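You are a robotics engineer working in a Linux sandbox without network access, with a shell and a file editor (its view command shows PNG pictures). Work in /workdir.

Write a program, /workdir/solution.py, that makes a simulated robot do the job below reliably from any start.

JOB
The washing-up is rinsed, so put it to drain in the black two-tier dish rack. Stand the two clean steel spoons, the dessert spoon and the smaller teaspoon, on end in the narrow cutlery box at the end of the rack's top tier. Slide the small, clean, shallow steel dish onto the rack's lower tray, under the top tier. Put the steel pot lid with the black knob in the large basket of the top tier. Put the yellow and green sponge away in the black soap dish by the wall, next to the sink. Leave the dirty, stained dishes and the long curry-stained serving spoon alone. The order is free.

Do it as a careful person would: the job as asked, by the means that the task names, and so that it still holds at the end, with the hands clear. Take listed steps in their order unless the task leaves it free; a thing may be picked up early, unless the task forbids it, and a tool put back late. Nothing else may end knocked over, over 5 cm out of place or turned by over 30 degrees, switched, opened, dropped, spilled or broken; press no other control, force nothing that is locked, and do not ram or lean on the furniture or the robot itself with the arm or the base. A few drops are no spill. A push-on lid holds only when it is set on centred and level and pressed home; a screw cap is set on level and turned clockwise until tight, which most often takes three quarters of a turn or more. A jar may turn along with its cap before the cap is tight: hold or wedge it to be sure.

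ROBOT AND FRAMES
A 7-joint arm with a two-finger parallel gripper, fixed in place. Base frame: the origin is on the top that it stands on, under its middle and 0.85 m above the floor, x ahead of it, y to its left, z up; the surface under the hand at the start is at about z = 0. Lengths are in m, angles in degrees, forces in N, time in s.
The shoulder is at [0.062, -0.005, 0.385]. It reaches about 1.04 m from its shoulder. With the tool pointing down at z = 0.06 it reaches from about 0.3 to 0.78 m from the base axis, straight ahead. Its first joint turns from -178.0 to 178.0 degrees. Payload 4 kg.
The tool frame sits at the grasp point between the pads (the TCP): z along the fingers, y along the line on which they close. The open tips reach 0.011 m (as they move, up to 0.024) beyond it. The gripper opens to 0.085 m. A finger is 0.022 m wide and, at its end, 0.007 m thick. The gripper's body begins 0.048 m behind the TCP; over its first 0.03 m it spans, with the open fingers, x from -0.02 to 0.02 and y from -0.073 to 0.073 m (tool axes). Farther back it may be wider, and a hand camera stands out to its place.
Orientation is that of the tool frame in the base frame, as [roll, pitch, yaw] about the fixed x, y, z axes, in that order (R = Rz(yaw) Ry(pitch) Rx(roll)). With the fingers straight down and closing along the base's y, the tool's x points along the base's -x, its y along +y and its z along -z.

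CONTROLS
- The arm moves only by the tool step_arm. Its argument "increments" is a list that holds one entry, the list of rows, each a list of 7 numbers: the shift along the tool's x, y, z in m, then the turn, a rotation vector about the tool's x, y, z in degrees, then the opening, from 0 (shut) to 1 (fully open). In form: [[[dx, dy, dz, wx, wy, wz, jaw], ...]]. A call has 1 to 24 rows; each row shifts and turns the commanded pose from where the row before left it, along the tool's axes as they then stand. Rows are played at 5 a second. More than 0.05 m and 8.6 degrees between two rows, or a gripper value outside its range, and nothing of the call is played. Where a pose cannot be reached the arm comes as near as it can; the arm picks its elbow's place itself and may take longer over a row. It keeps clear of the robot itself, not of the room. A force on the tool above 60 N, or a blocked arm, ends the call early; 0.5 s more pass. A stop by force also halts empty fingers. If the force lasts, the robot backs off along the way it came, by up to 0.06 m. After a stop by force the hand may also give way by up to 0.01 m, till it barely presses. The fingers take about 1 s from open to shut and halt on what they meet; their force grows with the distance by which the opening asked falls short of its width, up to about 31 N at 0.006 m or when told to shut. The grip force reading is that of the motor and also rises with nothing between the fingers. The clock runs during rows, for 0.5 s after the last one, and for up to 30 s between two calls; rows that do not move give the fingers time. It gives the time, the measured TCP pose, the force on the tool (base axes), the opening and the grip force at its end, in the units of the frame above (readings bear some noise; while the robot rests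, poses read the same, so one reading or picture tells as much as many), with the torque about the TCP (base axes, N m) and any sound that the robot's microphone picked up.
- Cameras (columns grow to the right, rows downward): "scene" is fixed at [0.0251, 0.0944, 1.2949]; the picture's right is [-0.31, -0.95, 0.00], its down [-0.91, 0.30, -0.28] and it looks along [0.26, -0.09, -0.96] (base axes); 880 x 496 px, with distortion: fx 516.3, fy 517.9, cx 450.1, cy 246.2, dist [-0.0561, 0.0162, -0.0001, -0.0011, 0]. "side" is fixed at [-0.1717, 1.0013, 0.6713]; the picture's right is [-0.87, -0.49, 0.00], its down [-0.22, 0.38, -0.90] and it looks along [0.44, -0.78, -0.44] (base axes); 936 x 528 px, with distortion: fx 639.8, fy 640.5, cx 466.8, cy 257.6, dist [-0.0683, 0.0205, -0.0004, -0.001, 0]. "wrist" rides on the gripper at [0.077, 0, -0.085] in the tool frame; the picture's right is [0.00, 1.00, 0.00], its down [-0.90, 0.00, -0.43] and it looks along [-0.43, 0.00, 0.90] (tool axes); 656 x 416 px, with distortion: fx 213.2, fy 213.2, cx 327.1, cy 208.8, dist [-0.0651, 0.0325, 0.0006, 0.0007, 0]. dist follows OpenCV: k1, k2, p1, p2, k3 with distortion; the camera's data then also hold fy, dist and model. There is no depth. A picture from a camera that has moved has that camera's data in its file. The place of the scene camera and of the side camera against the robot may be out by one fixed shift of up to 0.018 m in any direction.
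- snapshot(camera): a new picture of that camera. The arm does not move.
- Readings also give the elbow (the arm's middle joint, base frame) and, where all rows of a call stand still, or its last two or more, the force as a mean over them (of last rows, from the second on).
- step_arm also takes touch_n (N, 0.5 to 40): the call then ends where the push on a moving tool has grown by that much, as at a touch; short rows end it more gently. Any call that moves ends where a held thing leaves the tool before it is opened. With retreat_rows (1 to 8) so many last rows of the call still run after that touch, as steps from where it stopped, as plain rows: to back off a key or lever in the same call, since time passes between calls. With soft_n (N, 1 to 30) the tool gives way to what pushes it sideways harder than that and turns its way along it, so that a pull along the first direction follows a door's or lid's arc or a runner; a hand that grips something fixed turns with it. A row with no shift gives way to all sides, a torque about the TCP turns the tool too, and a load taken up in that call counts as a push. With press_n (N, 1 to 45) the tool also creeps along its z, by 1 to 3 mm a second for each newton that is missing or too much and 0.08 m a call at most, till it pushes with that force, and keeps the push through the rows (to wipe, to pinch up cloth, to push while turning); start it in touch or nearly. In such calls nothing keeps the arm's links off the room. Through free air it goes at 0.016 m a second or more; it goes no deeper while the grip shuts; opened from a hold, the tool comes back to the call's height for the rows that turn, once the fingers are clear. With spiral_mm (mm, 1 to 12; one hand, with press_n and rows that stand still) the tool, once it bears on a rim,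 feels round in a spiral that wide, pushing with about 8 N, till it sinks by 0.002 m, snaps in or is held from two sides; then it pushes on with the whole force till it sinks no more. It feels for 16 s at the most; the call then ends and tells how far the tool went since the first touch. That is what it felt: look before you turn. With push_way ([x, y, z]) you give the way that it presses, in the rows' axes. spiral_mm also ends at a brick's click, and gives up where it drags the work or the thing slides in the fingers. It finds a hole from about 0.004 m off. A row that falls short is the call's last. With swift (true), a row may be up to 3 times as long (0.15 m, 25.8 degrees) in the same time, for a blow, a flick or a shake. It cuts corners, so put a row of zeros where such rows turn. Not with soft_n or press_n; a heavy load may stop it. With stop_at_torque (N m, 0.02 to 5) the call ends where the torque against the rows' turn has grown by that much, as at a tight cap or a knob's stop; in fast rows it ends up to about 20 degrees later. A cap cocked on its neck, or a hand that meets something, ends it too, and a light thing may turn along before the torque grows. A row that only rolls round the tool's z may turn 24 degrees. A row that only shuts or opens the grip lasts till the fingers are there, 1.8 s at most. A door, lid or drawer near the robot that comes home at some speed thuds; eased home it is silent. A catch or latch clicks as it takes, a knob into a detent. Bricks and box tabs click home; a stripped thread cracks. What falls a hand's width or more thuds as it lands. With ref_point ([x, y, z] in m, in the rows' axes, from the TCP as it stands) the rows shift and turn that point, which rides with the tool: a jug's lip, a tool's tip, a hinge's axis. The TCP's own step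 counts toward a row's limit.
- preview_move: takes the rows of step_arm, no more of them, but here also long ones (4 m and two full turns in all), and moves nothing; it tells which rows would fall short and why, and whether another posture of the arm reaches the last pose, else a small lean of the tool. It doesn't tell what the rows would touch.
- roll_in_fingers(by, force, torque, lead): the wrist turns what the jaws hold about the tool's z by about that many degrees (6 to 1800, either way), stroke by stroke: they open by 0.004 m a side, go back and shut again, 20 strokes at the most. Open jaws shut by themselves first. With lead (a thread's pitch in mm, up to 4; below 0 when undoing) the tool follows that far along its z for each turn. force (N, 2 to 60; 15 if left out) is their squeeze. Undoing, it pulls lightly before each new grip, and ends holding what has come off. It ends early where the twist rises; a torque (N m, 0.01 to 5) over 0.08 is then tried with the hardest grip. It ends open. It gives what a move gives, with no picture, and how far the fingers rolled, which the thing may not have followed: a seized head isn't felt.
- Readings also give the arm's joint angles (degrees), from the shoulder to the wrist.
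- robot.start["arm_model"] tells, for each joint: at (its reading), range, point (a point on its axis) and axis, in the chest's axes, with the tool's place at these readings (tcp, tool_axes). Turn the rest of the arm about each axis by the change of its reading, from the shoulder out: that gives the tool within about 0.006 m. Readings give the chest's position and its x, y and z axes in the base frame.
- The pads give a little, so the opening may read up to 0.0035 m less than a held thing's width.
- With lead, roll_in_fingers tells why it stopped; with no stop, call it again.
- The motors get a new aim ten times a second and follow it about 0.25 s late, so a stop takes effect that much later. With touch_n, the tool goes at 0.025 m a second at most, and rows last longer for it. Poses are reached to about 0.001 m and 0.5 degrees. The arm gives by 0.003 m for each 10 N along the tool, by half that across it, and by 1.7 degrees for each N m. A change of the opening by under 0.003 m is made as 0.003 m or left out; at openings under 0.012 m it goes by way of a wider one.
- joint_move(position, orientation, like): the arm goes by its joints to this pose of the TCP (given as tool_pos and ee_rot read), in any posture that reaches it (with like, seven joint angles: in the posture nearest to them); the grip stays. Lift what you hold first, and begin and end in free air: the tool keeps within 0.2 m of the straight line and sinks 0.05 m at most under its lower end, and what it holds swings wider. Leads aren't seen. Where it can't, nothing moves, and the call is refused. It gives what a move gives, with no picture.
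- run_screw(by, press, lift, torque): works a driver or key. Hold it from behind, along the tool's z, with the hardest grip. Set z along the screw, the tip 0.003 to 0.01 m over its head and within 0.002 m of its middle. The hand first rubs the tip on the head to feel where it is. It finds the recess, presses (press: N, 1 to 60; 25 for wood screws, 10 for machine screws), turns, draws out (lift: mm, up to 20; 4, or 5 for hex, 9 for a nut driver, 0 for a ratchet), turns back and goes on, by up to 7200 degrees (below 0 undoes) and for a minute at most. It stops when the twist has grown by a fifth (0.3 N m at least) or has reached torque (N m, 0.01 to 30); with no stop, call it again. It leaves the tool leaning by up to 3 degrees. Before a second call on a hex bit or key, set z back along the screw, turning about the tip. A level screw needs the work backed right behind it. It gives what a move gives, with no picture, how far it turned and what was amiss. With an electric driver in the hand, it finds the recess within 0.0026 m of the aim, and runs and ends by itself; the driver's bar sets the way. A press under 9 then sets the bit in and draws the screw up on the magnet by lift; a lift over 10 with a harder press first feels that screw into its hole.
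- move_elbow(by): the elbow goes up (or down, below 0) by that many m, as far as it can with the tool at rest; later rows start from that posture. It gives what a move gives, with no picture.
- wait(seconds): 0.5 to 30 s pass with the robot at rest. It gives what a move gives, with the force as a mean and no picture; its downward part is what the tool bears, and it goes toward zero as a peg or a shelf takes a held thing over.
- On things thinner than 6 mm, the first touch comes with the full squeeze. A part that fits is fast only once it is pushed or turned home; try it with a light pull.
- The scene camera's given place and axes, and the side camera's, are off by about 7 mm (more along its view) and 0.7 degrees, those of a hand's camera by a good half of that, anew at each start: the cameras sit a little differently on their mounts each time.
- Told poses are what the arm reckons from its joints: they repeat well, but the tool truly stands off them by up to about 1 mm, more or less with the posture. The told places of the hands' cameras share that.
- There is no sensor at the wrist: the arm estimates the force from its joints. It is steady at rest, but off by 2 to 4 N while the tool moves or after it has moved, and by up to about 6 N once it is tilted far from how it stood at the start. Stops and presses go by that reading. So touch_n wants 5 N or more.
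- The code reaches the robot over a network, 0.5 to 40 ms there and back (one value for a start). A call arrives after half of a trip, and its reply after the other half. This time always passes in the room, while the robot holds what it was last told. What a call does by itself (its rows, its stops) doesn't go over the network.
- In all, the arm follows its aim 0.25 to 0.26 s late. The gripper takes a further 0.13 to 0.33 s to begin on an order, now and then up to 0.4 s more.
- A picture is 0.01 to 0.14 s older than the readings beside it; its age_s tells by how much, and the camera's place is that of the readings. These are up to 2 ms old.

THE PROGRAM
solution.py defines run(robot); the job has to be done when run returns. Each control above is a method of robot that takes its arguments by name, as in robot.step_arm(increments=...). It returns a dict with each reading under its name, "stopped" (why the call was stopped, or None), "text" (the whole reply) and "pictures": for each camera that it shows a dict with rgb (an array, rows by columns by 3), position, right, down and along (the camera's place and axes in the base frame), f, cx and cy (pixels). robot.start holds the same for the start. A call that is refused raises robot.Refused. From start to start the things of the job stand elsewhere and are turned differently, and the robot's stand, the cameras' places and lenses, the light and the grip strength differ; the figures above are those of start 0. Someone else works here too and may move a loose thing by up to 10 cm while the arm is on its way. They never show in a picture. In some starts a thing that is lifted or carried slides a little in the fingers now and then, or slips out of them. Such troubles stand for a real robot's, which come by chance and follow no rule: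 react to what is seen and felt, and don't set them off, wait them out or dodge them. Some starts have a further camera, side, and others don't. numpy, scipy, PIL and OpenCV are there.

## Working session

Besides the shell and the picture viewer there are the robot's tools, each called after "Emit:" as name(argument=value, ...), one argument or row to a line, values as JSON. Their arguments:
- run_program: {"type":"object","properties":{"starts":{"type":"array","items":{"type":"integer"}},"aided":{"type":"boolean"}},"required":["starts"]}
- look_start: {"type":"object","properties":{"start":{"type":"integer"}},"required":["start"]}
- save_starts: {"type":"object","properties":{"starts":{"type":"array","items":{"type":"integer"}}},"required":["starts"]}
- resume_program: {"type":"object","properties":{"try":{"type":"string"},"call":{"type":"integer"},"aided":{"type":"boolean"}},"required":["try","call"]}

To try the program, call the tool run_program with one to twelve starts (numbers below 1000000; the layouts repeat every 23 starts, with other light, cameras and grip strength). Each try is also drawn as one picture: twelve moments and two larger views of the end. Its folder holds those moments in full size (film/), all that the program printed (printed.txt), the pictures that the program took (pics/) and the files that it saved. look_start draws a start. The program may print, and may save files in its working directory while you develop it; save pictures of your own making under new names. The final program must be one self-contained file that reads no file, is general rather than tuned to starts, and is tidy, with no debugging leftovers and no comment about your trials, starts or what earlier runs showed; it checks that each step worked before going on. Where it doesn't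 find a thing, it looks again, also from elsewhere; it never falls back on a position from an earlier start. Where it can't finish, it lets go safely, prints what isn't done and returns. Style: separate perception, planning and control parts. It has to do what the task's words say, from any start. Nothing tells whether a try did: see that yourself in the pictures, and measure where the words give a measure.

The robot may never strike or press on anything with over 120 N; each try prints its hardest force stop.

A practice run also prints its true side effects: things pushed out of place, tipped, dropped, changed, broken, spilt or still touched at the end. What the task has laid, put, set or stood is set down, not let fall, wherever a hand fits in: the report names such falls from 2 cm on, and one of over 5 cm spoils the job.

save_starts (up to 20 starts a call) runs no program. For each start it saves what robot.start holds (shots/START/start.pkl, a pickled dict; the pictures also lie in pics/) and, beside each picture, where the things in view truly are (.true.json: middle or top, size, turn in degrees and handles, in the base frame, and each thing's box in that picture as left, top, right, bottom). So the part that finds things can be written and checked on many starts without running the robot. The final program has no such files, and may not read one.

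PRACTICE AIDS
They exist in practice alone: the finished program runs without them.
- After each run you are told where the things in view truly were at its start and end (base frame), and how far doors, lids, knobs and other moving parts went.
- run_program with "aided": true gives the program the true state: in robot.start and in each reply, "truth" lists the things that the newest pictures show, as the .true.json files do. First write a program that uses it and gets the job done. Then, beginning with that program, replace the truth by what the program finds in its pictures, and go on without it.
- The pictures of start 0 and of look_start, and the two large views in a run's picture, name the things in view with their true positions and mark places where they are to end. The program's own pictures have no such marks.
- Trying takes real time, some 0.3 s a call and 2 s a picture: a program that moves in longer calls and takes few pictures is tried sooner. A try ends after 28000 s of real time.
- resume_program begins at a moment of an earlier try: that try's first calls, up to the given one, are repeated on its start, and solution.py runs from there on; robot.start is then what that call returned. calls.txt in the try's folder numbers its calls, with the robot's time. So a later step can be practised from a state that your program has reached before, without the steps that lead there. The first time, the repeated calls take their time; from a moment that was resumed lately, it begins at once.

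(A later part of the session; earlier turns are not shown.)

```bash
cd /workdir/dev/src; cat 10_view* 12_things*
```

```text
# Perception: pictures and the counter's pattern ---------------------------------------------------

def blur(image, sigma):
    return cv2.GaussianBlur(image, (0, 0), sigma)


def sample(image, uv, outside=0.0):
    """Bilinear samples of an image at pixel positions (..., 2)."""
    at = np.asarray(uv, np.float32).reshape(-1, 2)
    padded = np.resize(at, (-(-len(at) // 1024), 1024, 2))
    values = cv2.remap(image, padded, None, cv2.INTER_LINEAR, borderValue=(outside,) * 4)
    return values.reshape(-1, *image.shape[2:])[:len(at)].reshape(*np.shape(uv)[:-1], *image.shape[2:])


def adjust(misfit, count):
    """Numbers, each expected to be 0 +- 1, that best explain misfits of about 1 with some outliers."""
    numbers = np.zeros(count)
    for step in range(7):
        gaps = misfit(numbers)
        if step in (0, 3):
            slopes = np.stack([(misfit(numbers + 0.1 * e) - gaps) / 0.1 for e in np.eye(count)], 1)
        weighted = slopes.T / (1 + (gaps / max(16 / 2 ** step, 1)) ** 2)
        numbers -= np.linalg.solve(weighted @ slopes + np.eye(count), weighted @ gaps + numbers)
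    return numbers


@dataclass
class Camera:
    """A camera's pose (x to the right, y down, z along its view) and lens (fx, fy, cx, cy, k1, k2, p1, p2)."""
    pose: np.ndarray
    lens: np.ndarray

    def project(self, points):
        """The pixels that show points; those behind the camera or far to its side get (-1000, -1000)."""
        fx, fy, cx, cy, k1, k2, p1, p2 = map(float, self.lens)
        x, y, z = np.moveaxis((np.asarray(points) - self.pose[:3, 3]) @ self.pose[:3, :3], -1, 0)
        ahead = z > 0.4 * np.hypot(x, y)
        x, y = x / np.where(ahead, z, 1), y / np.where(ahead, z, 1)
        r2 = x * x + y * y
        gain = 1 + r2 * (k1 + k2 * r2) + 2 * (p1 * y + p2 * x)
        uv = np.stack([fx * (x * gain + p2 * r2) + cx, fy * (y * gain + p1 * r2) + cy], -1)
        return np.where(ahead[..., None], uv, -1000)

    def hit(self, uv, level=0.0):
        """The points at a height that pixels show."""
        fx, fy, cx, cy = self.lens[:4]
        xy = cv2.undistortPointsIter(np.array(uv, float).reshape(-1, 1, 2), np.array([[fx, 0, cx], [0, fy, cy], Z]),
                                     self.lens[4:], None, None, (cv2.TERM_CRITERIA_COUNT, 12, 0))[:, 0]
        rays = np.c_[xy, np.ones(len(xy))] @ self.pose[:3, :3].T
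        return self.pose[:3, 3] + rays * (level - self.pose[2, 3]) / rays[:, 2:]

    def corrected(self, numbers):
        return Camera(self.pose @ nudge(numbers), self.lens)


class View:
    """A picture of the hand's camera, with the tool's pose and the opening of the fingers."""

    def __init__(self, picture, tool, opening):
        axes = np.array([picture[key] for key in ("right", "down", "along")], float).T
        lens = [picture["f"], picture["fy"], picture["cx"] - 0.5, picture["cy"] - 0.5, *picture["dist"][:4]]
        self.told = Camera(frame(picture["position"], Rot.from_matrix(axes).as_matrix()), np.array(lens, float))
        self.tool, self.opening, self.rgb = tool, opening, np.asarray(picture["rgb"], np.uint8)
        self.grey = np.log(cv2.cvtColor(self.rgb, cv2.COLOR_RGB2GRAY).astype(np.float32) + 8)
        self.brightness = np.percentile(self.rgb.mean(2), 75)
        tone = blur(np.log(self.rgb.astype(np.float32) + 8), 0.6)
        self.slope_down, self.slope_across = np.gradient(tone, axis=(0, 1))
        self.camera = self.free = self.pattern = self.weight = self.lines = self.busy = self.cover = None

    def seen_by(self, camera):
        """Sets the camera, marks the pixels that the hand leaves free, and maps the picture onto the counter."""
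        self.camera = camera
        self.free = np.ones(self.grey.shape, np.float32)
        pads, body = hand_spheres(self.opening)
        corners = np.array(list(itertools.product((-0.9, 0.9), repeat=3)))
        links = body[:16].reshape(2, 2, 4, 4)
        for part in (pads[pads[:, 1] < 0], pads[pads[:, 1] > 0], links[:, 0], links[:, 1], body[16:19]):
            part = part.reshape(-1, 1, 4)
            uv = camera.project(place(self.tool, part[..., :3] + (part[..., 3:] + 0.001) * corners)).reshape(-1, 2)
            cv2.fillConvexPoly(self.free, cv2.convexHull(uv[uv[:, 0] > -1000].astype(np.int32)), 0)
        self.free[-75:] = self.free[:2] = self.free[:, :2] = self.free[:, -2:] = 0

        uv = camera.project(cell_points()).astype(np.float32)
        down, across = np.gradient(uv[::4, ::4], 4, axis=(0, 1))
        area = np.abs(down[..., 0] * across[..., 1] - down[..., 1] * across[..., 0])
        fineness = cv2.resize(area / np.sqrt((down ** 2 + across ** 2).sum(2) / 2 + 1e-6), CELLS[::-1])
        glare = cv2.morphologyEx((self.rgb.max(2) > 235).astype(np.float32), cv2.MORPH_OPEN, np.ones((11, 11)))
        free = cv2.erode(cv2.remap(self.free * (1 - glare), uv, None, cv2.INTER_NEAREST), np.ones((5, 5)))
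        self.weight = free * np.clip(2 * fineness - 0.7, 0, 1)
        sharp, soft = (cv2.remap(image, uv, None, cv2.INTER_LINEAR, borderMode=cv2.BORDER_REFLECT)
                       for image in (self.grey, blur(self.grey, 1)))
        grey = sharp + np.clip(fineness - 1.2, 0, 1) * (soft - sharp)
        pattern = blur(grey, 0.7) - blur(grey, 2.0)
        self.busy = cv2.erode(np.clip(np.sqrt(blur(pattern ** 2, 1)) / 0.04 - 0.4, 0, 1), disc(0.006))
        self.pattern = pattern / np.exp(0.5 * blur(np.log(blur(pattern ** 2, 2) + 0.02 ** 2), 10))
        dy, dx = np.gradient(self.pattern)
        xx, xy, yy = blur(dx * dx, 3), blur(dx * dy, 3), blur(dy * dy, 3)
        self.lines = np.clip(4 * np.hypot(xx - yy, 2 * xy) / (xx + yy + 0.01) - 2.2, 0, 1)
        self.cover = np.maximum(self.lines, 0.4)

    def colours(self, points):
        """The colours at which points are seen, and whether they are."""
        uv = self.camera.project(points)
        return sample(self.rgb, uv).astype(np.float32), sample(self.free, uv)

    def edges(self, points, directions, faint=0.06):
        """How plainly edges run through some points in some directions, from -1 to 1, and whether they are seen."""
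        uv = self.camera.project(points)
        du, dv = np.moveaxis(unit(self.camera.project(points + 0.001 * directions) - uv)[..., None], -2, 0)
        down, across = sample(self.slope_down, uv), sample(self.slope_across, uv)
        over, along = ((du * down - dv * across) ** 2).mean(-1), ((du * across + dv * down) ** 2).mean(-1)
        return (over - 3 * along) / (over + 3 * along + faint ** 2) + 0.25, sample(self.free, uv)

    def cells_behind(self, points):
        """The cells of the counter that lie behind some points."""
        eye = self.camera.pose[:3, 3]
        return cell_of(eye + (points - eye) * eye[2] / np.maximum(eye[2] - points[..., 2:], 0.01))

    def covered(self, points):
        """How surely the counter behind some points is hidden, from 0 to 1, and what this view's word weighs."""
        cells = self.cells_behind(points)
        return sample(self.cover, cells), sample(self.weight, cells)

    def leave_out(self, corners):
        """Takes no notice of the counter behind a convex body."""
        shadow = np.zeros(CELLS, np.float32)
        cv2.fillConvexPoly(shadow, cv2.convexHull(np.ascontiguousarray(self.cells_behind(corners), np.int32)), 1)
        pixels = np.indices(self.free.shape)[::-1, 2::4, 2::4].transpose(1, 2, 0)
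        hidden = sample(shadow, cell_of(self.camera.hit(pixels)).reshape(pixels.shape))
        self.free *= 1 - cv2.resize(hidden, self.free.shape[::-1])
        self.weight *= 1 - shadow


CELL, CORNER, CELLS = 0.0015, np.array([-0.05, -0.4]), (580, 800)


def cell_points(level=0.0, every=1):
    """The grid on which the counter is mapped: x runs down its rows and y along its columns."""
    x, y = (first + CELL * np.arange(0, count, every) for first, count in zip(CORNER, CELLS))
    return np.stack(np.broadcast_arrays(x[:, None], y, level), -1)


def cell_of(points):
    return ((np.asarray(points)[..., :2] - CORNER) / CELL)[..., ::-1]


class Counter:
    """The speckles of the granite as all views show them. They serve to correct the camera's place,
    and to tell things from the counter: whatever lies there hides them. On the mat, whatever is not plain counts."""
    MOUNT_ERROR = np.array([0.003, 0.003, 0.008] + [0.007] * 3)
    POSE_ERROR = np.array([0.0005] * 3 + [0.001] * 3)
    MATCH_ERROR = 0.0004

    def __init__(self):
        self.correction = np.zeros(6)
        self.mosaic = np.zeros((2, *CELLS), np.float32)
        self.off_mat = np.ones(CELLS, np.float32)

    @staticmethod
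    def matches(first, second, both, reach):
        """Points where two patterns show the same speckles: as the first and as the second has them."""
        half, found = 11, []
        rows, columns = np.nonzero(cv2.erode(both.astype(np.uint8), np.ones((2 * half + 1,) * 2))[::18, ::18])
        for i, j in zip(18 * rows, 18 * columns):
            wide = half + reach
            if min(i, j) < wide or i + wide >= CELLS[0] or j + wide >= CELLS[1]:
                continue
            fit = cv2.matchTemplate(second[i - wide:i + wide + 1, j - wide:j + wide + 1],
                                    first[i - half:i + half + 1, j - half:j + half + 1], cv2.TM_CCOEFF_NORMED)
            u, v = np.unravel_index(fit.argmax(), fit.shape)
            if min(u, v) == 0 or max(u, v) == 2 * reach or fit[u, v] < 0.6:
                continue
            sides = np.array([[fit[u - 1, v], fit[u + 1, v]], [fit[u, v - 1], fit[u, v + 1]]])
            fraction = (sides[:, 0] - sides[:, 1]) / (2 * sides.sum(1) - 4 * fit[u, v] - 1e-9)
            found.append([(i, j), np.array([i + u, j + v]) - reach + fraction])
        spots = CORNER + CELL * np.reshape(found, (-1, 2, 2))
        return np.concatenate([spots, np.zeros((len(spots), 2, 1))], 2).transpose(1, 0, 2)

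    def calibrate(self, views, reach):
        """Finds the error of the camera's mount and lens, and of each view's place, where views overlap."""
        for view in views:
            view.seen_by(view.told.corrected(self.correction))
        owners, pixels = [], []
        for (i, a), (j, b) in itertools.combinations(enumerate(views), 2):
            here, there = self.matches(a.pattern, b.pattern, np.minimum(a.weight, b.weight) > 0.2, reach)
            owners += [(i, j)] * len(here)
            pixels += list(np.stack([a.camera.project(here), b.camera.project(there)], 1))
        owners, pixels = np.reshape(owners, (-1, 2)), np.reshape(pixels, (-1, 2, 2))

        def cameras(numbers):
            return [view.told.corrected(numbers[:6] * self.MOUNT_ERROR).corrected(own * self.POSE_ERROR)
                    for view, own in zip(views, numbers[6:].reshape(-1, 6))]

        def misfit(numbers):
            spots = np.zeros((len(owners), 2, 3))
            for i, camera in enumerate(cameras(numbers)):
                if (owners == i).any():
                    spots[owners == i] = camera.hit(pixels[owners == i])
            return (spots[:, 0, :2] - spots[:, 1, :2]).ravel() / self.MATCH_ERROR

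        numbers = adjust(misfit, 6 + 6 * len(views))
        self.correction = numbers[:6] * self.MOUNT_ERROR
        for view, camera in zip(views, cameras(numbers)):
            view.seen_by(camera)

    @staticmethod
    def share(view):
        """What a view adds to the mosaic: its weighted pattern and the weight, which is small where it is covered."""
        weight = view.weight * (0.02 + (1 - view.cover) ** 4)
        return np.stack([weight * view.pattern, weight])

    def take_in(self, views):
        """Adds views to the mosaic, and marks each as covered where it differs from all the others."""
        for view in views:
            view.weight *= np.abs(self.off_mat) > 0.005
        self.mosaic += sum(map(self.share, views))
        for view in views * 2:
            self.mosaic -= self.share(view)
            other = self.mosaic[0] / (self.mosaic[1] + 1e-3)
            power = np.minimum(blur(view.pattern ** 2 + other ** 2, 1.4), 1.5)
            differs = (blur((view.pattern - other) ** 2, 1.4) + 0.1) / (power + 0.1)
            view.cover = np.where(self.off_mat < 0, view.busy, np.clip(1.4 * differs - 0.4, view.lines, 1))
            self.mosaic += self.share(view)

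    def register(self, view):
        """Finds the true place of a further view's camera by fitting the view to the mosaic."""
        camera = view.told.corrected(self.correction)
        view.seen_by(camera)
        pattern, weight = self.mosaic
        here, there = self.matches(view.pattern, pattern / (weight + 1e-3), np.minimum(view.weight, weight) > 0.1, 4)
        if len(here) > 8:
            uv = camera.project(here)
            numbers = adjust(lambda n: (camera.corrected(n * self.POSE_ERROR).hit(uv) - there)[:, :2].ravel()
                             / self.MATCH_ERROR, 6)
            view.seen_by(camera.corrected(numbers * self.POSE_ERROR))
        return view


# Perception: the things ---------------------------------------------------------------------------

def ring(radius, z, count=60):
    angles = np.arange(count) * 2 * np.pi / count
    return np.c_[radius * np.cos(angles), radius * np.sin(angles), np.full(count, z)]


def oblong(half_x, half_y, z, corner, count=80):
    """Evenly spaced points round a rectangle with rounded corners."""
    loop = ring(corner, z, 48) @ spin(Z, 0.06).T
    loop[:, :2] += np.sign(loop[:, :2]) * (half_x - corner, half_y - corner)
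    return evenly(loop, count)


def evenly(loop, count):
    loop = np.vstack([loop, loop[:1]])
    way = np.r_[0, np.cumsum(np.linalg.norm(np.diff(loop, axis=0), axis=1))]
    return np.stack([np.interp(np.arange(count) * way[-1] / count, way, axis) for axis in loop.T], 1)


def directions(loop):
    return unit(np.roll(loop, -1, 0) - np.roll(loop, 1, 0))


class Figure:
    """An outline in a thing's own frame, with points within and around it, and the thing's further edges."""

    def __init__(self, outline, *further, depths=(0.006, 0.014)):
        outward = unit(np.cross(directions(outline), Z))
        self.level = outline[:, 2].mean()
        self.within = np.vstack([outline - depth * outward for depth in depths] or [outline * [1, 0.5, 1]])
        self.around = np.vstack([outline + gap * outward for gap in (0.006, 0.011)])
        self.edges = np.vstack([outline, *further])
        self.directions = np.vstack([directions(loop) for loop in (outline, *further)])


def spoon_figure(name):
    shape = SPOON_SHAPE * SPOON_LENGTH[name]
    return Figure(evenly(np.vstack([shape * [1, -1, 1], shape[::-1]]), 130), depths=())


FIGURES = {LID: Figure(ring(LID_RADIUS, 0.003, 90), ring(KNOB_RADIUS, LID_HEIGHT - 0.002, 20), depths=(0.008, 0.02)),
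           DISH: Figure(ring(0.0456, 0.028)),
           SPONGE: Figure(oblong(0.0465, 0.0313, 0.031, 0.006)),
           TEASPOON: spoon_figure(TEASPOON),
           SPOON: spoon_figure(SPOON),
           RACK: Figure(oblong(*RACK_HALF, 0.269, 0.028, 200)),
           SOAP_DISH: Figure(evenly(np.c_[SOAP_RIM, np.full(len(SOAP_RIM), SOAP_TOP)], 100),
                             place(SOAP_PAD, oblong(0.0375, 0.045, 0, 0.002, 40)))}
YAWS = {LID: [0], DISH: [0], SPONGE: range(0, 180, 10), TEASPOON: range(0, 360, 5), SPOON: range(0, 360, 5),
        RACK: range(-20, 21, 2), SOAP_DISH: range(-30, 31, 5)}
LEAST_LIKENESS = {LID: 0.88, DISH: 0.68, SPONGE: 0.85, TEASPOON: 0.76, SPOON: 0.74, RACK: 1.05, SOAP_DISH: 0.6}
LEAST_CRISPNESS = {LID: 0.68, DISH: 0.5, SPONGE: 0.45, TEASPOON: 0.45, SPOON: 0.45}


def greenness(rgb):
    red, green, blue = np.moveaxis(rgb + 6, -1, 0)
    return np.clip((green / np.maximum(red, 0.8 * blue) - 1.15) / 0.25, 0, 1)


def yellowness(rgb):
    red, green, blue = np.moveaxis(rgb + 6, -1, 0)
    return np.clip((np.minimum(red, 1.5 * green) / blue - 2.3) / 0.7, 0, 1)


def mean_over(readings, axis=-1, doubt=3.0):
    """The weighted mean of (values, weights) from several views, drawn toward zero where little is seen."""
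    readings = list(readings)
    return sum((v * w).sum(axis) for v, w in readings) / (sum(w.sum(axis) for _, w in readings) + doubt)


def presence(name, view, points):
    """How much points look as if they lay on a thing: by its colour or, for steel, as it hides the granite."""
    if name not in (SPONGE, RACK, SOAP_DISH):
        return view.covered(points)
    rgb, seen = view.colours(points)
    return greenness(rgb) if name == SPONGE else np.clip(1.2 - 1.5 * rgb.mean(-1) / view.brightness, 0, 1), seen


def each_placed(poses, points):
    return points @ poses[:, :3, :3].transpose(0, 2, 1) + poses[:, None, :3, 3]


def contrast(name, views, poses):
    """For each pose, how much more the thing seems to be within its outline than around it."""
    within, around = each_placed(poses, FIGURES[name].within), each_placed(poses, FIGURES[name].around)
    return (mean_over((presence(name, view, within) for view in views), doubt=20)
            - mean_over(presence(name, view, around) for view in views))


def crispness(figure, views, poses):
    """For each pose, how plainly the figure's edges show."""
    points, along = each_placed(poses, figure.edges), figure.directions @ poses[:, :3, :3].transpose(0, 2, 1)
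    return mean_over((view.edges(points, along) for view in views), doubt=10)


def climb(score, pose, spread, rounds=7, count=80):
    """The best pose near a given one, and its score. `spread` tells how far to search: along and about
    the pose's own axes, in metres and degrees."""
    scale = np.array(spread) * [1, 1, 1, np.pi / 180, np.pi / 180, np.pi / 180]
    numbers = least(lambda trials: 0.003 * (trials ** 2).sum(1) - score(pose @ nudge(trials * scale)), 6, rounds, count)
    pose = pose @ nudge(numbers * scale)
    return pose, score(pose[None])[0]


def presence_map(name, views, level):
    """How much each second cell of the grid looks as if a thing were there, at a height."""
    readings = (presence(name, view, cell_points(level, 2)[:, :, None]) for view in views)
    return mean_over(readings, doubt=0.1).astype(np.float32)


def disc(radius):
    return cv2.getStructuringElement(cv2.MORPH_ELLIPSE, (2 * int(radius / (2 * CELL)) + 1,) * 2)


def candidates(name, views, allowed, count):
    """Level poses at which a thing's outline best matches what the views show, from a search of all the counter."""
    figure, cell = FIGURES[name], 2 * CELL
    points, found = cell_points(figure.level, 2), presence_map(name, views, figure.level)
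    if name in SPOON_LENGTH:
        found = cv2.morphologyEx(found, cv2.MORPH_TOPHAT, disc(0.028))
    half = int(np.linalg.norm(figure.around, axis=1).max() / cell) + 2

    def stencil(marks, yaw):
        rows, columns = (np.round(place(turn(Z, yaw), marks)[:, :2] / cell).astype(int) + half).T
        kernel = np.zeros((2 * half + 1,) * 2, np.float32)
        np.add.at(kernel, (rows, columns), 1 / len(marks))
        return kernel

    scores = np.array([cv2.filter2D(found, -1, stencil(figure.within, yaw) - stencil(figure.around, yaw),
                                    borderType=cv2.BORDER_REPLICATE) for yaw in YAWS[name]])
    best, poses = np.where(allowed(points), scores.max(0), -1), []
    for _ in range(count):
        i, j = np.unravel_index(best.argmax(), best.shape)
        poses.append(flat(*points[i, j, :2], YAWS[name][scores[:, i, j].argmax()]))
        best[np.linalg.norm(points - points[i, j], axis=2) < 0.04] = -1
    return poses


def likeness(name, views, poses):
    """For each pose, how well the thing fits the views there."""
    return 0.5 * contrast(name, views, poses) + crispness(FIGURES[name], views, poses)


def settle(name, views, pose):
    """Fits a thing that lies level to the views. Returns its pose and its likeness."""
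    yaw = {LID: 0, DISH: 0, RACK: 0.4}.get(name, 1)
    nearer, _ = climb(lambda poses: contrast(name, views, poses), pose, (0.005, 0.005, 0, 0, 0, 4 * yaw), 4, 48)
    fits = [climb(lambda poses: likeness(name, views, poses), first, (wide, wide, 0, 0, 0, 550 * wide * yaw), 7, 72)
            for first, wide in ((nearer, 0.003), (pose, 0.005))]
    return max(fits, key=lambda fit: fit[1])


def settle_spoon(name, views, pose):
    """Fits a spoon to the views in each way that it can lie, and returns the best pose and its likeness.
    The pose leaves out a roll to one side."""
    fits = [climb(lambda poses: likeness(name, views, poses), pose @ rest, (0.003, 0.0025, 0, 0, 0, 1.5), 6, 60)
            for rest in (*SPOON_ROLLS, SPOON_FLIP[name])]
    pose, score = fits[np.argmax([score - doubt for (_, score), doubt in zip(fits, (0, 0.03, 0.03, 0.02))])]
    return (flat(*pose[:2, 3], yaw_of(pose)) if pose[2, 2] > 0 else pose), score


def stained(views, pose):
    """Whether there is curry in the middle of a dish."""
    middle = place(pose, np.vstack([ring(radius, 0.01, 12) for radius in (0.008, 0.016, 0.024)]))
    return mean_over((yellowness(rgb), seen) for rgb, seen in (view.colours(middle) for view in views)) > 0.3


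def part_seen(name, views, pose):
    """How much of a thing's outline lies within the free part of some view."""
    return np.max([view.colours(place(pose, FIGURES[name].edges))[1] for view in views], 0).mean()


def best_views(name, views, pose):
    """The few views that show the most of a thing from nearest."""
    def worth(view):
        return part_seen(name, [view], pose) / np.linalg.norm((view.camera.pose - pose)[:3, 3])

    return sorted(views, key=worth)[-4:]


def sightings(name, views, allowed, count=4, leeway=0.0):
    """The poses at which the views show a thing, or with some leeway may show it, with their likeness."""
    fits = [settle(name, best_views(name, views, pose), pose) for pose in candidates(name, views, allowed, count)]
    if name in SPOON_LENGTH:
        fits = [settle_spoon(name, best_views(name, views, pose), pose) for pose, score in fits if score > 0.4]
    return [(pose, score) for pose, score in fits
            if score > LEAST_LIKENESS[name] - leeway and part_seen(name, views, pose) > 0.6
            and not (name in (LID, DISH) and stained(views, pose))]


def in_line(a, b):
    """Whether spoons at two poses would lie on top of each other."""
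    return np.all(np.abs((inv(a) @ b)[:2, 3]) < (0.06, 0.015))


def find(name, views, allowed, rival=None, last_seen=None):
    """The pose of a thing, or None if the views do not show it. What looks more like its rival is the rival.
    In doubt, things are where they were last seen."""
    def rated(thing):
        last = (last_seen or {}).get(thing)
        return [(pose, score + 0.2 * (last is not None and in_line(last, pose)))
                for pose, score in sightings(thing, views, allowed)]

    found = rated(name)
    for taken, better in rated(rival) if rival and found else ():
        found = [(pose, score) for pose, score in found if score > better or not in_line(taken, pose)]
    return max(found, key=lambda fit: fit[1])[0] if found else None


def wall_foot(views, across, positions, stretch):
    """Where the counter meets a wall: the position along an axis (0 or 1) at which an edge best shows.
    If none shows, the wall is taken to be as near as it can be."""
    along = np.eye(3)[1 - across]
    points = np.multiply.outer(positions, np.eye(3)[across])[:, None] + np.multiply.outer(stretch, along)
    strength = mean_over((view.edges(points, along) for view in views), doubt=30)
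    return positions[strength.argmax() if strength.max() > 0.4 else 0]


def blobs(views, allowed):
    """Circles (x, y, radius) that fill whatever of some size hides the counter where `allowed` holds."""
    points = cell_points(0.03, 2)
    hidden = ((blur(presence_map(LID, views, 0.03), 1) > 0.6) & allowed(points)).astype(np.uint8)
    hidden = cv2.morphologyEx(hidden, cv2.MORPH_OPEN, disc(0.006))
    for outline in cv2.findContours(hidden, cv2.RETR_EXTERNAL, cv2.CHAIN_APPROX_SIMPLE)[0]:
        cv2.fillConvexPoly(hidden, cv2.convexHull(outline), 1)
    depth = 2 * CELL * cv2.distanceTransform(hidden, cv2.DIST_L2, 5)
    circles = []
    while depth.max() > 0.022:
        i, j = np.unravel_index(depth.argmax(), depth.shape)
        circles.append((*points[i, j, :2], depth[i, j]))
        depth[np.linalg.norm(points - points[i, j], axis=2) + depth < depth[i, j] + 0.02] = 0
    return circles


def lies_at(name, view, pose, play=0.002):
    """Whether one view shows a thing at a pose, give or take some play."""
    spread = (play, play, play / 3, 0, 0, 400 * play)
    fits = (climb(lambda poses: crispness(FIGURES[name], [view], poses), pose @ roll, spread, 5, 60)
            for roll in SPOON_ROLLS[:3 if name in SPOON_LENGTH else 1])
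    return any(score > LEAST_CRISPNESS[name] for _, score in fits)


def stands_at(name, view, pose):
    """Whether one view shows the end of a standing spoon's handle about where the pose has it."""
    figure, foot = FIGURES[name], spoon_point(name, 0.5)
    top = figure.edges[:, 0] < 0.04 - SPOON_LENGTH[name] / 2

    def score(poses):
        along = figure.directions[top] @ poses[:, :3, :3].transpose(0, 2, 1)
        return mean_over([view.edges(each_placed(poses, figure.edges[top] - foot), along, faint=0.03)])

    fits = (climb(score, pose @ shift(*foot) @ turn(Y, lean), (0.001, 0.002, 0.001, 2, 2, 1.5), 6, 120) for lean in (0, -6, 6))
    return any(fit > (0.42 if name == TEASPOON else 0.65) for _, fit in fits)
```

```bash
cd /workdir/dev/src; cat 14_eye* 20_kin* 22_plan*
```

```text
class Eye:
    """Keeps the record of the world in line with what the views show."""

    def __init__(self, world):
        self.world, self.counter = world, Counter()

    def calibrate(self, views):
        for reach in (12, 4):
            self.counter.calibrate(views, reach)
        self.counter.take_in(views)

    def study(self, views):
        """Gets further views of the counter ready to be searched."""
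        for view in views:
            self.counter.register(view)
        self.leave_out_rack(views)
        self.counter.take_in(views)

    def leave_out_rack(self, views):
        if self.world.rack is not None:
            corners = np.array(list(itertools.product((-1, 1), (-1, 1), (0.1, 1)))) * (*RACK_HALF, RACK_TOP)
            for view in views:
                view.leave_out(place(self.world.rack, corners))

    def clear_of(self, names, margin, points):
        """Whether points lie over the counter, with a margin to the solids of some names."""
        solids = [solid for solid in self.world.solids() if solid.name in names]
        return distance(solids, points * [1, 1, 0] + 0.005 * Z).min(0).reshape(points.shape[:-1]) > margin

    def on_counter(self, points):
        return self.clear_of(("wall", "tray floor", "soap dish"), 0.008, points) & (points[..., 0] > 0.05)

    def find_furniture(self, views):
        """Looks for the soap dish, the rack, and the walls of the corner in which the rack stands."""
        world = self.world
        if world.soap is None:
            world.soap = find(SOAP_DISH, views, lambda points: points[..., 1] < 0)
        if world.rack is None:
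            world.rack = find(RACK, views, lambda points: points[..., 0] > 0.3)
        if world.rack is not None:
            from_middle = np.abs(place(inv(world.rack), cell_points())[..., :2] - MAT_MIDDLE)
            self.counter.off_mat = (from_middle - MAT_HALF).max(-1)
            x, y, _ = place(world.rack, (RACK_HALF[0], -RACK_HALF[1], 0))
            world.back = wall_foot(views, 0, x + np.arange(0, 0.14, 0.001), np.arange(0.15, 0.65, 0.01))
            world.right = wall_foot([view for view in views if view.tool[1, 3] < 0.15], 1,
                                    y - np.arange(0.012, 0.026, 0.001), np.arange(-0.1, 0.4, 0.01))

    def guesses(self, name, views):
        """Poses at which a thing may lie on the counter, the likeliest first."""
        found = sightings(name, views, self.on_counter, count=10, leeway=0.15)
        return [pose for pose, _ in sorted(found, key=lambda fit: -fit[1])]

    def find_thing(self, name, views, near=None):
        """Looks for a thing on the counter, or only near a pose. Returns whether it was found."""
        def allowed(points):
            close = near is None or np.linalg.norm(points[..., :2] - near[:2, 3], axis=-1) < 0.16
            return close & self.on_counter(points)

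        rival = {TEASPOON: SPOON, SPOON: TEASPOON}.get(name)
        pose = find(name, views, allowed, None if rival in self.world.stowed else rival, self.world.things)
        if pose is not None:
            self.world.things[name] = pose
            self.world.stowed.pop(name, None)
            own = thing_solids(name, pose)
            self.world.clutter = [solid for solid in self.world.clutter if distance(own, solid.pose[:3, 3]).min() > 0.01]
        return pose is not None

    def find_clutter(self, views):
        """Takes whatever else stands on the open counter beside the rack as in the way."""
        def allowed(points):
            beside = (points[..., 0] > 0.15) & (points[..., 1] > 0.25)
            return beside & self.clear_of(("wall", "tray floor", *self.world.things), 0.025, points)

        self.world.clutter = [drum("clutter", circle, circle[2], 0, 0.045) for circle in blobs(views, allowed)]

    def lies_at(self, name, view, pose, play=0.002):
        return lies_at(name, self.counter.register(view), pose, play)

    def in_place(self, name, view):
        """Whether a view shows a thing where it was put away."""
        pose = self.world.stowed[name]
        if name in SPOON_LENGTH:
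            return stands_at(name, self.counter.register(view), pose)
        return self.lies_at(name, view, flat(*pose[:2, 3], z=TRAY_FLOOR) if name == DISH else pose, play=0.006)


# Planning: the arm and the room -------------------------------------------------------------------

FULL_OPENING = 0.085
CAMERA_SPOT = np.array([0.077, 0, -0.085])


class Kinematics:
    """Forward and inverse kinematics from the robot's own arm model. Joint angles are in radians."""

    def __init__(self, start):
        model, chest = start["arm_model"], np.array(start["chest position"], float)
        points, axes = np.array(model["point"]) + chest, unit(model["axis"])
        tcp, tool = np.array(model["tcp"]) + chest, np.array(model["tool_axes"]).T
        for j in range(6, -1, -1):
            back = spin(axes[j], -np.radians(model["at"][j]))
            points[j + 1:] = (points[j + 1:] - points[j]) @ back.T + points[j]
            axes[j + 1:] = axes[j + 1:] @ back.T
            tcp, tool = back @ (tcp - points[j]) + points[j], back @ tool
        self.axes, self.tool = np.round(axes), np.round(tool)
        self.points = np.vstack([points, tcp])
        self.limits = np.radians(model["range"])
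        self.shoulder = np.array([points[0, 0], points[0, 1], points[1, 2]])
        self.upper, self.fore = points[3, 2] - points[1, 2], points[5, 2] - points[3, 2]
        self.wrist = tcp[2] - points[5, 2]

    def forward(self, q):
        """Joint points followed by the TCP (n, 8, 3), joint axes (n, 7, 3) and tool rotations (n, 3, 3)."""
        q = np.atleast_2d(q)
        link = np.broadcast_to(np.eye(3), (len(q), 3, 3))
        points, axes = [np.broadcast_to(self.points[0], (len(q), 3))], []
        for j in range(7):
            axes.append(link @ self.axes[j])
            link = link @ spin(self.axes[j], q[:, j])
            points.append(points[-1] + link @ (self.points[j + 1] - self.points[j]))
        return np.stack(points, 1), np.stack(axes, 1), link @ self.tool

    def pose(self, q):
        points, _, tool = self.forward(q)
        return frame(points[0, 7], tool[0])

    def follow(self, q, pose, steps=2):
        """The postures that the least joint motion leads to from q, and how far each misses its pose."""
        q = np.array(np.atleast_2d(q), float)
        for step in range(steps + 1):
            points, axes, tool = self.forward(q)
            twist = np.cross(tool, pose[..., :3, :3], axis=-2).sum(-1) / 2
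            error = np.hstack([pose[..., :3, 3] - points[:, 7], 0.3 * twist])
            if step < steps:
                jac = np.concatenate([np.cross(axes, points[:, 7:] - points[:, :7]), 0.3 * axes], 2)
                gram = jac.transpose(0, 2, 1) @ jac + 1e-5 * np.eye(6)
                q += (jac @ np.linalg.solve(gram, error[..., None]))[..., 0]
        return q, np.linalg.norm(error, axis=1)

    def slack(self, q):
        """The distance to the nearest joint limit."""
        return np.minimum(q - self.limits[:, 0], self.limits[:, 1] - q).min(-1)

    def postures(self, pose):
        """Postures that reach a pose, for a range of elbow swivels; the wrist always bends the same way."""
        reach = pose[:3, 3] - self.wrist * pose[:3, 2] - self.shoulder
        span = np.linalg.norm(reach)
        bend = (span ** 2 - self.upper ** 2 - self.fore ** 2) / (2 * self.upper * self.fore)
        if abs(bend) >= 1:
            return np.zeros((0, 7))
        along, line = (span ** 2 + self.upper ** 2 - self.fore ** 2) / (2 * span), reach / span
        aside = spin(line, np.radians(np.arange(-63, 64, 7))) @ unit(Z - line[2] * line)
        elbow = along * line + np.sqrt(self.upper ** 2 - along ** 2) * aside
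        q = np.zeros((len(elbow), 7))
        ahead = np.where(elbow[:, :2] @ line[:2] < 0, -1, 1)
        q[:, 0] = np.arctan2(ahead * elbow[:, 1], ahead * elbow[:, 0])
        q[:, 1] = ahead * np.arccos(np.clip(elbow[:, 2] / self.upper, -1, 1))
        link = spin(self.axes[0], q[:, 0]) @ spin(self.axes[1], q[:, 1])
        fore = np.einsum("nji,nj->ni", link, reach - elbow)
        q[:, 2], q[:, 3] = -np.arctan2(fore[:, 1], fore[:, 0]), np.arccos(bend)
        link = link @ spin(self.axes[2], q[:, 2]) @ spin(self.axes[3], q[:, 3])
        rest = link.transpose(0, 2, 1) @ pose[:3, :3] @ self.tool.T
        q[:, 4] = -np.arctan2(rest[:, 1, 2], rest[:, 0, 2])
        q[:, 5] = np.arccos(np.clip(rest[:, 2, 2], -1, 1))
        q[:, 6] = -np.arctan2(rest[:, 2, 1], -rest[:, 2, 0])
        q, miss = self.follow(q, pose, steps=3)
        return q[(miss < 0.001) & (self.slack(q) > 0)]


def fingertip(opening):
    """How far the fingertips reach beyond the TCP."""
    return np.interp(opening, [0, 0.026, 0.045, 0.065, 0.085], [0.024, 0.0238, 0.0215, 0.0175, 0.011])


def hand_spheres(opening):
    """Spheres (x, y, z, radius) in the tool frame: those that fill the pads, and the rest of the hand."""
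    tip, half = fingertip(opening), opening / 2
    pads = [(x, side * (half + 0.0035), tip - back, 0.0035)
            for x in (-0.0078, 0.0078) for side in (-1, 1) for back in (0.003, 0.017, 0.031)]
    knuckle, hinge = np.array([half + 0.014, tip - 0.047]), np.array([0.051 + opening / 8, -0.068])
    body = [(x, side * y, z, 0.012) for x in (-0.008, 0.008) for side in (-1, 1)
            for y, z in np.linspace(knuckle, hinge, 4)]
    body += [(0, y, -0.078, 0.02) for y in (-0.025, 0, 0.025)]
    body += [(0.026 * np.cos(a), 0.026 * np.sin(a), -0.099, 0.013) for a in np.arange(8) * np.pi / 4]
    body += [(0, 0, z, 0.04) for z in np.arange(-0.125, -0.26, -0.025)]
    body += [(-0.048, y, z, 0.012) for y in (-0.007, 0.007) for z in (-0.093, -0.105, -0.118)]
    body += [(0.083, 0, -0.098, 0.02), (0.053, 0, -0.11, 0.012)]
    body += [(0.062, y, -0.153, 0.019) for y in (-0.031, -0.01, 0.01, 0.031)]
    return np.array(pads), np.array(body)


@dataclass
class Solid:
    """An upright box with rounded corners: its footprint is half +- (x, y), widened by a radius."""
    name: str
    pose: np.ndarray
    half: tuple
    bottom: float
    top: float
    radius: float = 0.0


def box(name, pose, xs, ys, zs):
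    centre = pose @ shift(np.mean(xs), np.mean(ys))
    return Solid(name, centre, (np.ptp(xs) / 2, np.ptp(ys) / 2), min(zs), max(zs))


def drum(name, centre, radius, bottom, top):
    return Solid(name, flat(*centre[:2]), (0, 0), bottom, top, radius)


def distance(solids, points):
    """Signed distances (solid, point) from points to solids."""
    rows = np.array([[*s.pose[:2, 3], *s.pose[:2, 0], *s.half, s.bottom, s.top, s.radius] for s in solids])
    cx, cy, cos, sin, half_x, half_y, bottom, top, radius = rows.T[:, :, None].astype(np.float32)
    x, y, z = np.asarray(points, np.float32).reshape(-1, 3).T
    u = np.abs((x - cx) * cos + (y - cy) * sin) - half_x
    v = np.abs((y - cy) * cos - (x - cx) * sin) - half_y
    side = np.hypot(np.maximum(u, 0), np.maximum(v, 0)) + np.minimum(np.maximum(u, v), 0) - radius
    height = np.maximum(bottom - z, z - top)
    return np.hypot(np.maximum(side, 0), np.maximum(height, 0)) + np.minimum(np.maximum(side, height), 0)


class Planner:
    """Checks postures against the solids of the room, and finds ways between them."""
    LIMIT_SLACK = np.radians(3)
    FREE_MARGIN = 0.025
    WEIGHTS = np.array([1, 1, 0.8, 0.8, 0.5, 0.5, 0.3])
    OWN_PARTS = [box("plate", np.eye(4), (-0.11, 0.135), (-0.15, 0.225), (0, 0.1)),
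                 drum("pole", (-0.05, 0.165), 0.05, 0, 1.5)]
    COLUMN = drum("column", (0.06, 0), 0.07, 0, 0.45)

    def __init__(self, kinematics, world):
        self.kin, self.world = kinematics, world
        self.arm_margin = 0.015

    def keep_wider(self):
        """Gives the arm's links more room from now on."""
        self.arm_margin = min(self.arm_margin + 0.015, 0.05)

    def spheres_gap(self, centres, radii, solids):
        """The least gap between each set of spheres (n, k, 3) and the solids."""
        low, high = centres.min((0, 1)), centres.max((0, 1))
        reach = distance(solids, (low + high) / 2)[:, 0] - np.linalg.norm(high - low) / 2 - radii.max()
        near = [solid for solid, gap in zip(solids, reach) if gap < 0.08]
        if not near:
            return np.full(len(centres), 0.08)
        gaps = distance(near, centres).min(0).reshape(centres.shape[:2]) - radii
        return np.minimum(gaps.min(1), 0.08)

    def hand_gap(self, poses, spheres, skip=()):
        """The gap between spheres that ride on the tool and the room, at each pose."""
        if not len(spheres):
            return np.full(len(poses), 0.08)
        poses = np.asarray(poses)
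        centres = spheres[:, :3] @ poses[:, :3, :3].transpose(0, 2, 1) + poses[:, None, :3, 3]
        solids = [s for s in self.world.solids() if s.name not in skip] + self.OWN_PARTS + [self.COLUMN]
        return self.spheres_gap(centres, spheres[:, 3], solids)

    def arm_gap(self, q):
        """The gap between the arm's links and the room, less the margin that they must keep."""
        points = self.kin.forward(q)[0]
        shoulder, elbow, wrist = points[:, 1:2], points[:, 3:4], points[:, 5:6]
        t = np.linspace(0.2, 1, 6)[:, None]
        centres = np.concatenate([shoulder + t * (elbow - shoulder), elbow + t * (wrist - elbow)], 1)
        radii = np.array([0.055] * 5 + [0.075] + [0.055] * 5 + [0.058])
        return self.spheres_gap(centres, radii, self.world.solids() + self.OWN_PARTS) - self.arm_margin

    def freedom(self, q, opening):
        """Positive for postures in which the arm and the empty hand are well clear of everything."""
        points, _, tool = self.kin.forward(q)
        poses = np.concatenate([tool, points[:, 7, :, None]], 2)
        return np.minimum(self.arm_gap(q), self.hand_gap(poses, np.vstack(hand_spheres(opening))) - self.FREE_MARGIN)

    def straight(self, q, poses, slack=LIMIT_SLACK):
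        """Follows straight tool moves through the poses from each posture in q. Returns the indices of those
        that manage it within the limits and clear of the room, and how cramped they get, from 0 to 1."""
        q = np.atleast_2d(q)
        indices, cramp = np.arange(len(q)), np.zeros(len(q))
        for pose in through(poses, 0.04, 8):
            if not len(q):
                break
            moved, miss = self.kin.follow(q, pose)
            spare, gap = np.minimum(self.kin.slack(moved), moved[:, 5]), self.arm_gap(moved)
            good = (miss < 0.002) & (spare > slack) & (gap > -0.005) & (np.abs(moved - q).max(1) < 0.45)
            cramp = np.max([cramp, 1 - spare / 0.3, 1 - gap / 0.03], 0)
            indices, q, cramp = indices[good], moved[good], cramp[good]
        return indices, cramp

    def entries(self, start, poses):
        """The widest range of postures at the first pose from which the tool can go straight through the rest,
        and their costs: for joint travel from the start, a swivelled elbow, being cramped and being near an
        end of the range. The cheapest come first."""
        q = self.kin.postures(poses[0])
        good, cramp = self.straight(q, poses)
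        breaks = (np.diff(good) > 1) | (np.abs(np.diff(q[good], axis=0)) > 2).any(1)
        widest = max(np.split(np.arange(len(good)), np.flatnonzero(breaks) + 1), key=len)
        q, cramp = q[good[widest]], cramp[widest]
        inset = np.minimum(np.arange(len(q)), np.arange(len(q))[::-1])
        cost = 0.1 * np.abs(q - start) @ self.WEIGHTS + 0.3 * np.abs(q[:, 2]) + 1.5 * cramp ** 2 + 0.6 * 0.4 ** inset
        return q[np.argsort(cost)], np.sort(cost)

    def route(self, start, goal, opening, seed=0):
        """Postures to pass on a free way from start to goal, straight in joint space; None if there is none."""
        rng = np.random.default_rng(seed)
        ends = np.array([start, goal])
        gap_at_ends = self.freedom(ends, opening) - 0.002

        def advance(a, b):
            """Whether the way from a to b is free, and the farthest posture on it that is well clear."""
            q = np.linspace(a, b, int(np.abs(b - a).max() / 0.035) + 2)
            from_ends = np.abs(q[:, None] - ends).max(2)
            need = np.minimum((gap_at_ends + 0.04 * np.maximum(from_ends - 0.2, 0)).min(1), 0)
            for first in range(0, len(q), 16):
                bad = np.flatnonzero(self.freedom(q[first:first + 16], opening) < need[first:first + 16])
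                if len(bad):
                    return False, q[max(first + bad[0] - 2, 0)]
            return True, b

        def grow():
            """Grows a tree from each end toward random stopovers until the trees meet."""
            trees = [[[start]], [[goal]]]
            for count in range(400):
                target = self.stopover(start, goal, rng)
                for turn_of_tree in (0, 1):
                    tree = trees[(count + turn_of_tree) % 2]
                    branch = min(tree, key=lambda way: np.linalg.norm((way[-1] - target) * self.WEIGHTS))
                    arrived, target = advance(branch[-1], target)
                    if np.abs(target - branch[-1]).max() > 0.02 or arrived:
                        tree.append(branch + [target])
                    elif not turn_of_tree:
                        break
                    if arrived and turn_of_tree:
                        return trees[0][-1] + trees[1][-1][-2::-1]
            return None

        def shorten(way):
            for _ in range(25):
                i = rng.integers(1, len(way) - 1)
                middle = way[i] + rng.uniform(0.2, 0.7) * ((way[i - 1] + way[i + 1]) / 2 - way[i])
                if len(way) > 3 and advance(way[i - 1], way[i + 1])[0]:
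                    del way[i]
                elif advance(way[i - 1], middle)[0] and advance(way[i + 1], middle)[0]:
                    way[i] = middle
            return way

        if advance(start, goal)[0]:
            return [goal]
        first = grow()
        if first is None:
            return None
        ways = [shorten(way) for way in (first, grow(), grow()) if way]
        return min(ways, key=lambda way: np.abs(np.diff(way, axis=0) * self.WEIGHTS).sum() + 0.3 * len(way))[1:]

    def stopover(self, start, goal, rng):
        """A random posture above one of the ends or between them, with the tool raised and drawn in."""
        t = np.clip(rng.uniform(-0.5, 1.5), 0, 1)
        q = start + t * (goal - start)
        pose = self.kin.pose(q)
        outward = spin(Z, rng.normal(0, 0.35)) @ unit((pose[:3, 3] - self.kin.shoulder) * [1, 1, 0])
        spot = self.kin.shoulder * [1, 1, 0] + rng.uniform(0.28, 0.55) * outward + rng.uniform(0.2, 0.52) * Z
        part = min(rng.uniform(0.2, 1.4), 1)
        aim = frame(pose[:3, 3] + part * (spot - pose[:3, 3] + rng.normal(0, 0.04, 3)), pose[:3, :3])
        if 0 < t < 1 and rng.random() < 0.6:
            side = self.kin.pose(start if rng.random() < 0.5 else goal)[:3, :3]
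            twist = Rot.from_matrix(pose[:3, :3] @ side.T).as_quat()
            aim[:3, :3] = Rot.from_quat(twist * [0, 0, 1, 1] + [0, 0, 0, 1e-9]).as_matrix() @ side
        elif rng.random() < 0.6:
            downward = part * rng.random() * np.cross(pose[:3, 2], -Z) + part * rng.normal(0, 0.4) * Z
            aim[:3, :3] = Rot.from_rotvec(downward).as_matrix() @ pose[:3, :3]
        for pose in between(pose, aim, step=0.07, degrees=15):
            q = self.kin.follow(q, pose, steps=1)[0]
        return np.clip(q[0], self.kin.limits[:, 0] + self.LIMIT_SLACK, self.kin.limits[:, 1] - self.LIMIT_SLACK)
```

```bash
cd /workdir/dev/src; cat 24_task* 30_arm*
```

```text
# Planning: the kitchen ----------------------------------------------------------------------------

def room_solids(back, right):
    """The counter and what is fixed to the walls, given the x of the back wall and the y of the right one."""
    corner = flat(back, right)
    return [box("counter", corner, (-3, 3), (-3, 3), (-1, 0)),
            box("wall", corner, (0, 1), (-3, 3), (0, 2)),
            box("wall", corner, (-3, 3), (-1, 0.008), (0, 2)),
            box("wall fittings", corner, (-0.752, -0.442), (-1, 0.028), (0.25, 0.57)),
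            box("tap", corner, (-1.4, -1.0), (0, 0.253), (0, 0.45)),
            box("shelf", corner, (-0.327, 0), (0.693, 3), (0.675, 1)),
            box("shelf", corner, (-0.142, 0), (0.803, 3), (0.59, 1))]


def soap_solids(soap):
    return [box("soap dish", soap, (-0.157, 0.157), (-0.1, 0.1), (0, SOAP_TOP)),
            drum("bottle", place(soap, (-0.064, -0.013, 0)), 0.03, 0, 0.17)]


def rack_solids(rack):
    length = (-0.246, 0.246)
    solids = [box("tier floor", rack, (-0.119, 0.119), length, (0.175, TIER_FLOOR)),
              box("tray floor", rack, (-0.14, 0.14), length, (0, TRAY_FLOOR)),
              box("ribs", rack, (-0.045, 0.045), (-0.22, 0.12), (TIER_FLOOR, RIB_TOP)),
              box("rack", rack, (-0.13, 0.13), (DIVIDER - 0.007, DIVIDER), (TIER_FLOOR, 0.271))]
    for s in (-1, 1):
        solids += [box("rack", rack, (s * 0.122, s * 0.128), length, (0.175, 0.22)),
                   box("rack", rack, (s * 0.126, s * 0.133), length, (0.21, RACK_TOP)),
                   box("rack", rack, (s * 0.13, s * 0.146), length, (0.252, RACK_TOP)),
                   box("rack", rack, (-0.146, 0.146), (s * 0.223, s * 0.246), (0, 0.22)),
                   box("rack", rack, (-0.146, 0.146), (s * 0.228, s * 0.246), (0.21, RACK_TOP)),
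                   box("tray rim", rack, (s * 0.129, s * 0.146), length, (0, 0.047))]
    return solids


def footing(name, pose):
    """The level frame on the ground under a thing, which may lie askew or upside down."""
    spheres = thing_spheres(name)
    lowest = (place(pose, spheres[:, :3])[:, 2] - spheres[:, 3]).min()
    return flat(*pose[:2, 3], yaw_of(pose), lowest if lowest > 0.008 else 0)


def thing_solids(name, pose):
    """The room that a thing takes up."""
    level = footing(name, pose)
    centre, z = level[:3, 3], level[2, 3]
    if name == LID:
        return [drum(name, centre, radius, z, z + height)
                for radius, height in ((LID_RADIUS, 0.012), (0.07, 0.022), (0.021, LID_HEIGHT))]
    if name == DISH:
        return [drum(name, centre, DISH_RADIUS, z, z + DISH_HEIGHT)]
    if name == SPONGE:
        return [Solid(name, level, np.divide(SPONGE_SIZE[:2], 2), z, z + SPONGE_SIZE[2])]
    n = SPOON_LENGTH[name]
    if abs(pose[2, 0]) > 0.5:
        stations = np.linspace(-0.5, 0.3, 7)
        radii = 0.006 + n * np.interp(stations, SPOON_SHAPE[:, 0], SPOON_SHAPE[:, 1])
        return [drum(name, p, radius, p[2] - 0.025, p[2] + 0.003)
                for p, radius in zip(place(pose, np.outer(stations, n * X)), radii)]
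    return [box(name, level, (-0.5 * n, 0.2 * n), (-0.03 * n, 0.03 * n), (z, z + 0.12 * n)),
            box(name, level, (0.2 * n, 0.5 * n), (-0.1 * n, 0.1 * n), (z, z + 0.1 * n))]


def thing_spheres(name):
    """Spheres (x, y, z, radius) that outline a thing in its own frame."""
    def beads(radius, z, size, count):
        return np.c_[ring(radius - size, z, count), np.full(count, size)]

    if name == LID:
        return np.vstack([beads(LID_RADIUS, 0.007, 0.007, 30), beads(0.06, 0.01, 0.01, 10)])
    if name == DISH:
        return np.vstack([beads(DISH_RADIUS, 0.025, 0.005, 14), beads(0.04, 0.005, 0.005, 14)])
    if name == SPONGE:
        return np.array([(x, y, z, 0.008) for x in np.linspace(-0.038, 0.038, 4)
                         for y in (-0.023, 0, 0.023) for z in (0.008, 0.024)])
    shape = SPOON_SHAPE * SPOON_LENGTH[name]
    edge = [(x, side * max(half - 0.003, 0), z, 0.003) for x, half, z in shape for side in (-1, 1)]
    return np.array(edge + [(0.33 * SPOON_LENGTH[name], 0, 0.008, 0.008)])


@dataclass
class World:
    """What is known of the kitchen: the walls, the rack, the soap dish, the things and other clutter."""
    back: float = 0.74
    right: float = -0.388
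    rack: np.ndarray = None
    soap: np.ndarray = None
    things: dict = field(default_factory=dict)
    stowed: dict = field(default_factory=dict)
    clutter: list = field(default_factory=list)
    built: tuple = ((), [])

    def solids(self):
        """All that is in the way. The list is built anew only when something has changed."""
        poses = {**self.things, **self.stowed}
        state = (self.back, self.right, self.rack, self.soap, self.clutter, *poses.values())
        if list(map(id, state)) != list(map(id, self.built[0])):
            solids = self.furniture() + self.clutter
            for name, pose in poses.items():
                solids += thing_solids(name, pose)
            self.built = state, solids
        return self.built[1]

    def furniture(self):
        """The fixed solids. Generous boxes stand in for what has not been seen."""
        solids = room_solids(self.back, self.right) + [box("unseen", np.eye(4), (0.1, 2), (0.83, 2), (0, 0.18))]
        if self.rack is None:
            solids.append(box("rack", np.eye(4), (0.36, 1), (-1, 0.13), (0, 0.28)))
            solids += room_solids(self.back, self.right - 0.07)
        else:
            solids += rack_solids(self.rack)
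        if self.soap is None:
            return solids + [box("soap dish", np.eye(4), (-0.2, 0.25), (-1, -0.17), (0, 0.18))]
        return solids + soap_solids(self.soap)


# Control: the arm ---------------------------------------------------------------------------------

class Trouble(Exception):
    """A step did not go as planned."""


class Arm:
    """Moves the robot, and keeps track of its readings and of the poses that it was told to take."""

    def __init__(self, robot, planner):
        self.robot, self.planner = robot, planner
        self.opening = FULL_OPENING
        self.note(robot.start)
        self.trail = [self.pose]

    def note(self, reply):
        self.pose = frame(reply["tool_pos"], Rot.from_euler("xyz", reply["ee_rot"], degrees=True).as_matrix())
        self.joints = np.radians(reply["joint angles"])
        self.width = reply["grip_width"]
        self.stopped = reply.get("stopped") or ""
        if "blocked" in self.stopped or "passed its limit" in self.stopped:
            self.planner.keep_wider()

    def holds(self):
        """Whether something keeps the fingers from shutting as far as they are told to."""
        return self.width > self.opening + 0.0005 and "left the tool" not in self.stopped

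    def view(self):
        return View(self.robot.snapshot(camera="wrist")["pictures"]["wrist"], self.pose, self.width)

    def play(self, poses, **options):
        """Takes the tool through closely spaced poses in one call. Returns False if the call ended early."""
        steps = [inv(a) @ b for a, b in zip([self.trail[-1], *poses], poses)]
        rows = [[*step[:3, 3], *Rot.from_matrix(step[:3, :3]).as_rotvec(degrees=True), self.opening / FULL_OPENING]
                for step in steps]
        try:
            self.note(self.robot.step_arm(increments=[np.array(rows).tolist()], **options))
        except self.robot.Refused as refusal:
            raise Trouble(f"a move was refused ({refusal})") from refusal
        if self.stopped:
            passed = np.argmin([np.abs(pose - self.pose)[:3].max() for pose in poses])
            poses = [*poses[:passed], self.pose]
        self.trail += poses
        return not self.stopped

    def glide(self, *poses, step=0.03, degrees=7.0, touch=None):
        """Moves straight through the poses. Returns False if a touch or anything else ended it early."""
        way = through([self.trail[-1], *poses], step, degrees)[1:]
        options = {"touch_n": touch} if touch else {}
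        return all(self.play(way[first:first + 24], **options) for first in range(0, len(way), 24))

    def feel_down(self, pose, above, below, by_way_of=()):
        """Goes to some way above a pose, and from there slowly down till it touches or is some way below it."""
        if all(self.glide(stop, touch=6) for stop in (*by_way_of, raised(pose, above))):
            self.glide(raised(pose, -below), step=0.0015, touch=5)

    def retrace(self, enough=lambda pose: False):
        """Goes back the way that the tool has come since it last travelled, or until it is far enough."""
        back = self.trail[::-1]
        count = next((i for i, pose in enumerate(back) if enough(pose)), len(back) - 1)
        earlier = self.trail[:len(back) - count]
        if count and not self.glide(*back[1:count + 1]):
            return False
        self.trail = earlier
        return True

    def set_opening(self, opening, rows=1):
        if opening != self.opening:
            self.opening = opening
            self.play([self.trail[-1]] * rows)

    def travel(self, goals):
        """Takes the empty hand through free air to one of some postures, the first if it can."""
        for seed, goal in zip(range(6), itertools.cycle(goals[:3])):
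            way = self.planner.route(self.joints, goal, self.width, seed)
            try:
                for q in way or ():
                    self.swing(q)
            except self.robot.Refused:
                continue
            if way:
                return
        raise Trouble("no free way was found for the arm")

    def swing(self, q):
        """Goes straight in joint space, in parts short enough for the tool not to stray or sink."""
        kin = self.planner.kin
        tcp = kin.forward(np.linspace(self.joints, q, 11))[0][:, 7]
        stray = np.linalg.norm(tcp - np.linspace(tcp[0], tcp[-1], 11), axis=1).max()
        if stray > 0.1 or tcp[:, 2].min() < min(tcp[0, 2], tcp[-1, 2]) - 0.03:
            self.swing((self.joints + q) / 2)
        pose = kin.pose(q)
        self.note(self.robot.joint_move(
            position=pose[:3, 3].tolist(), like=np.degrees(q).tolist(),
            orientation=Rot.from_matrix(pose[:3, :3]).as_euler("xyz", degrees=True).tolist()))
        self.trail = [self.pose if self.stopped else pose]
        if self.stopped:
            raise Trouble(self.stopped)
```

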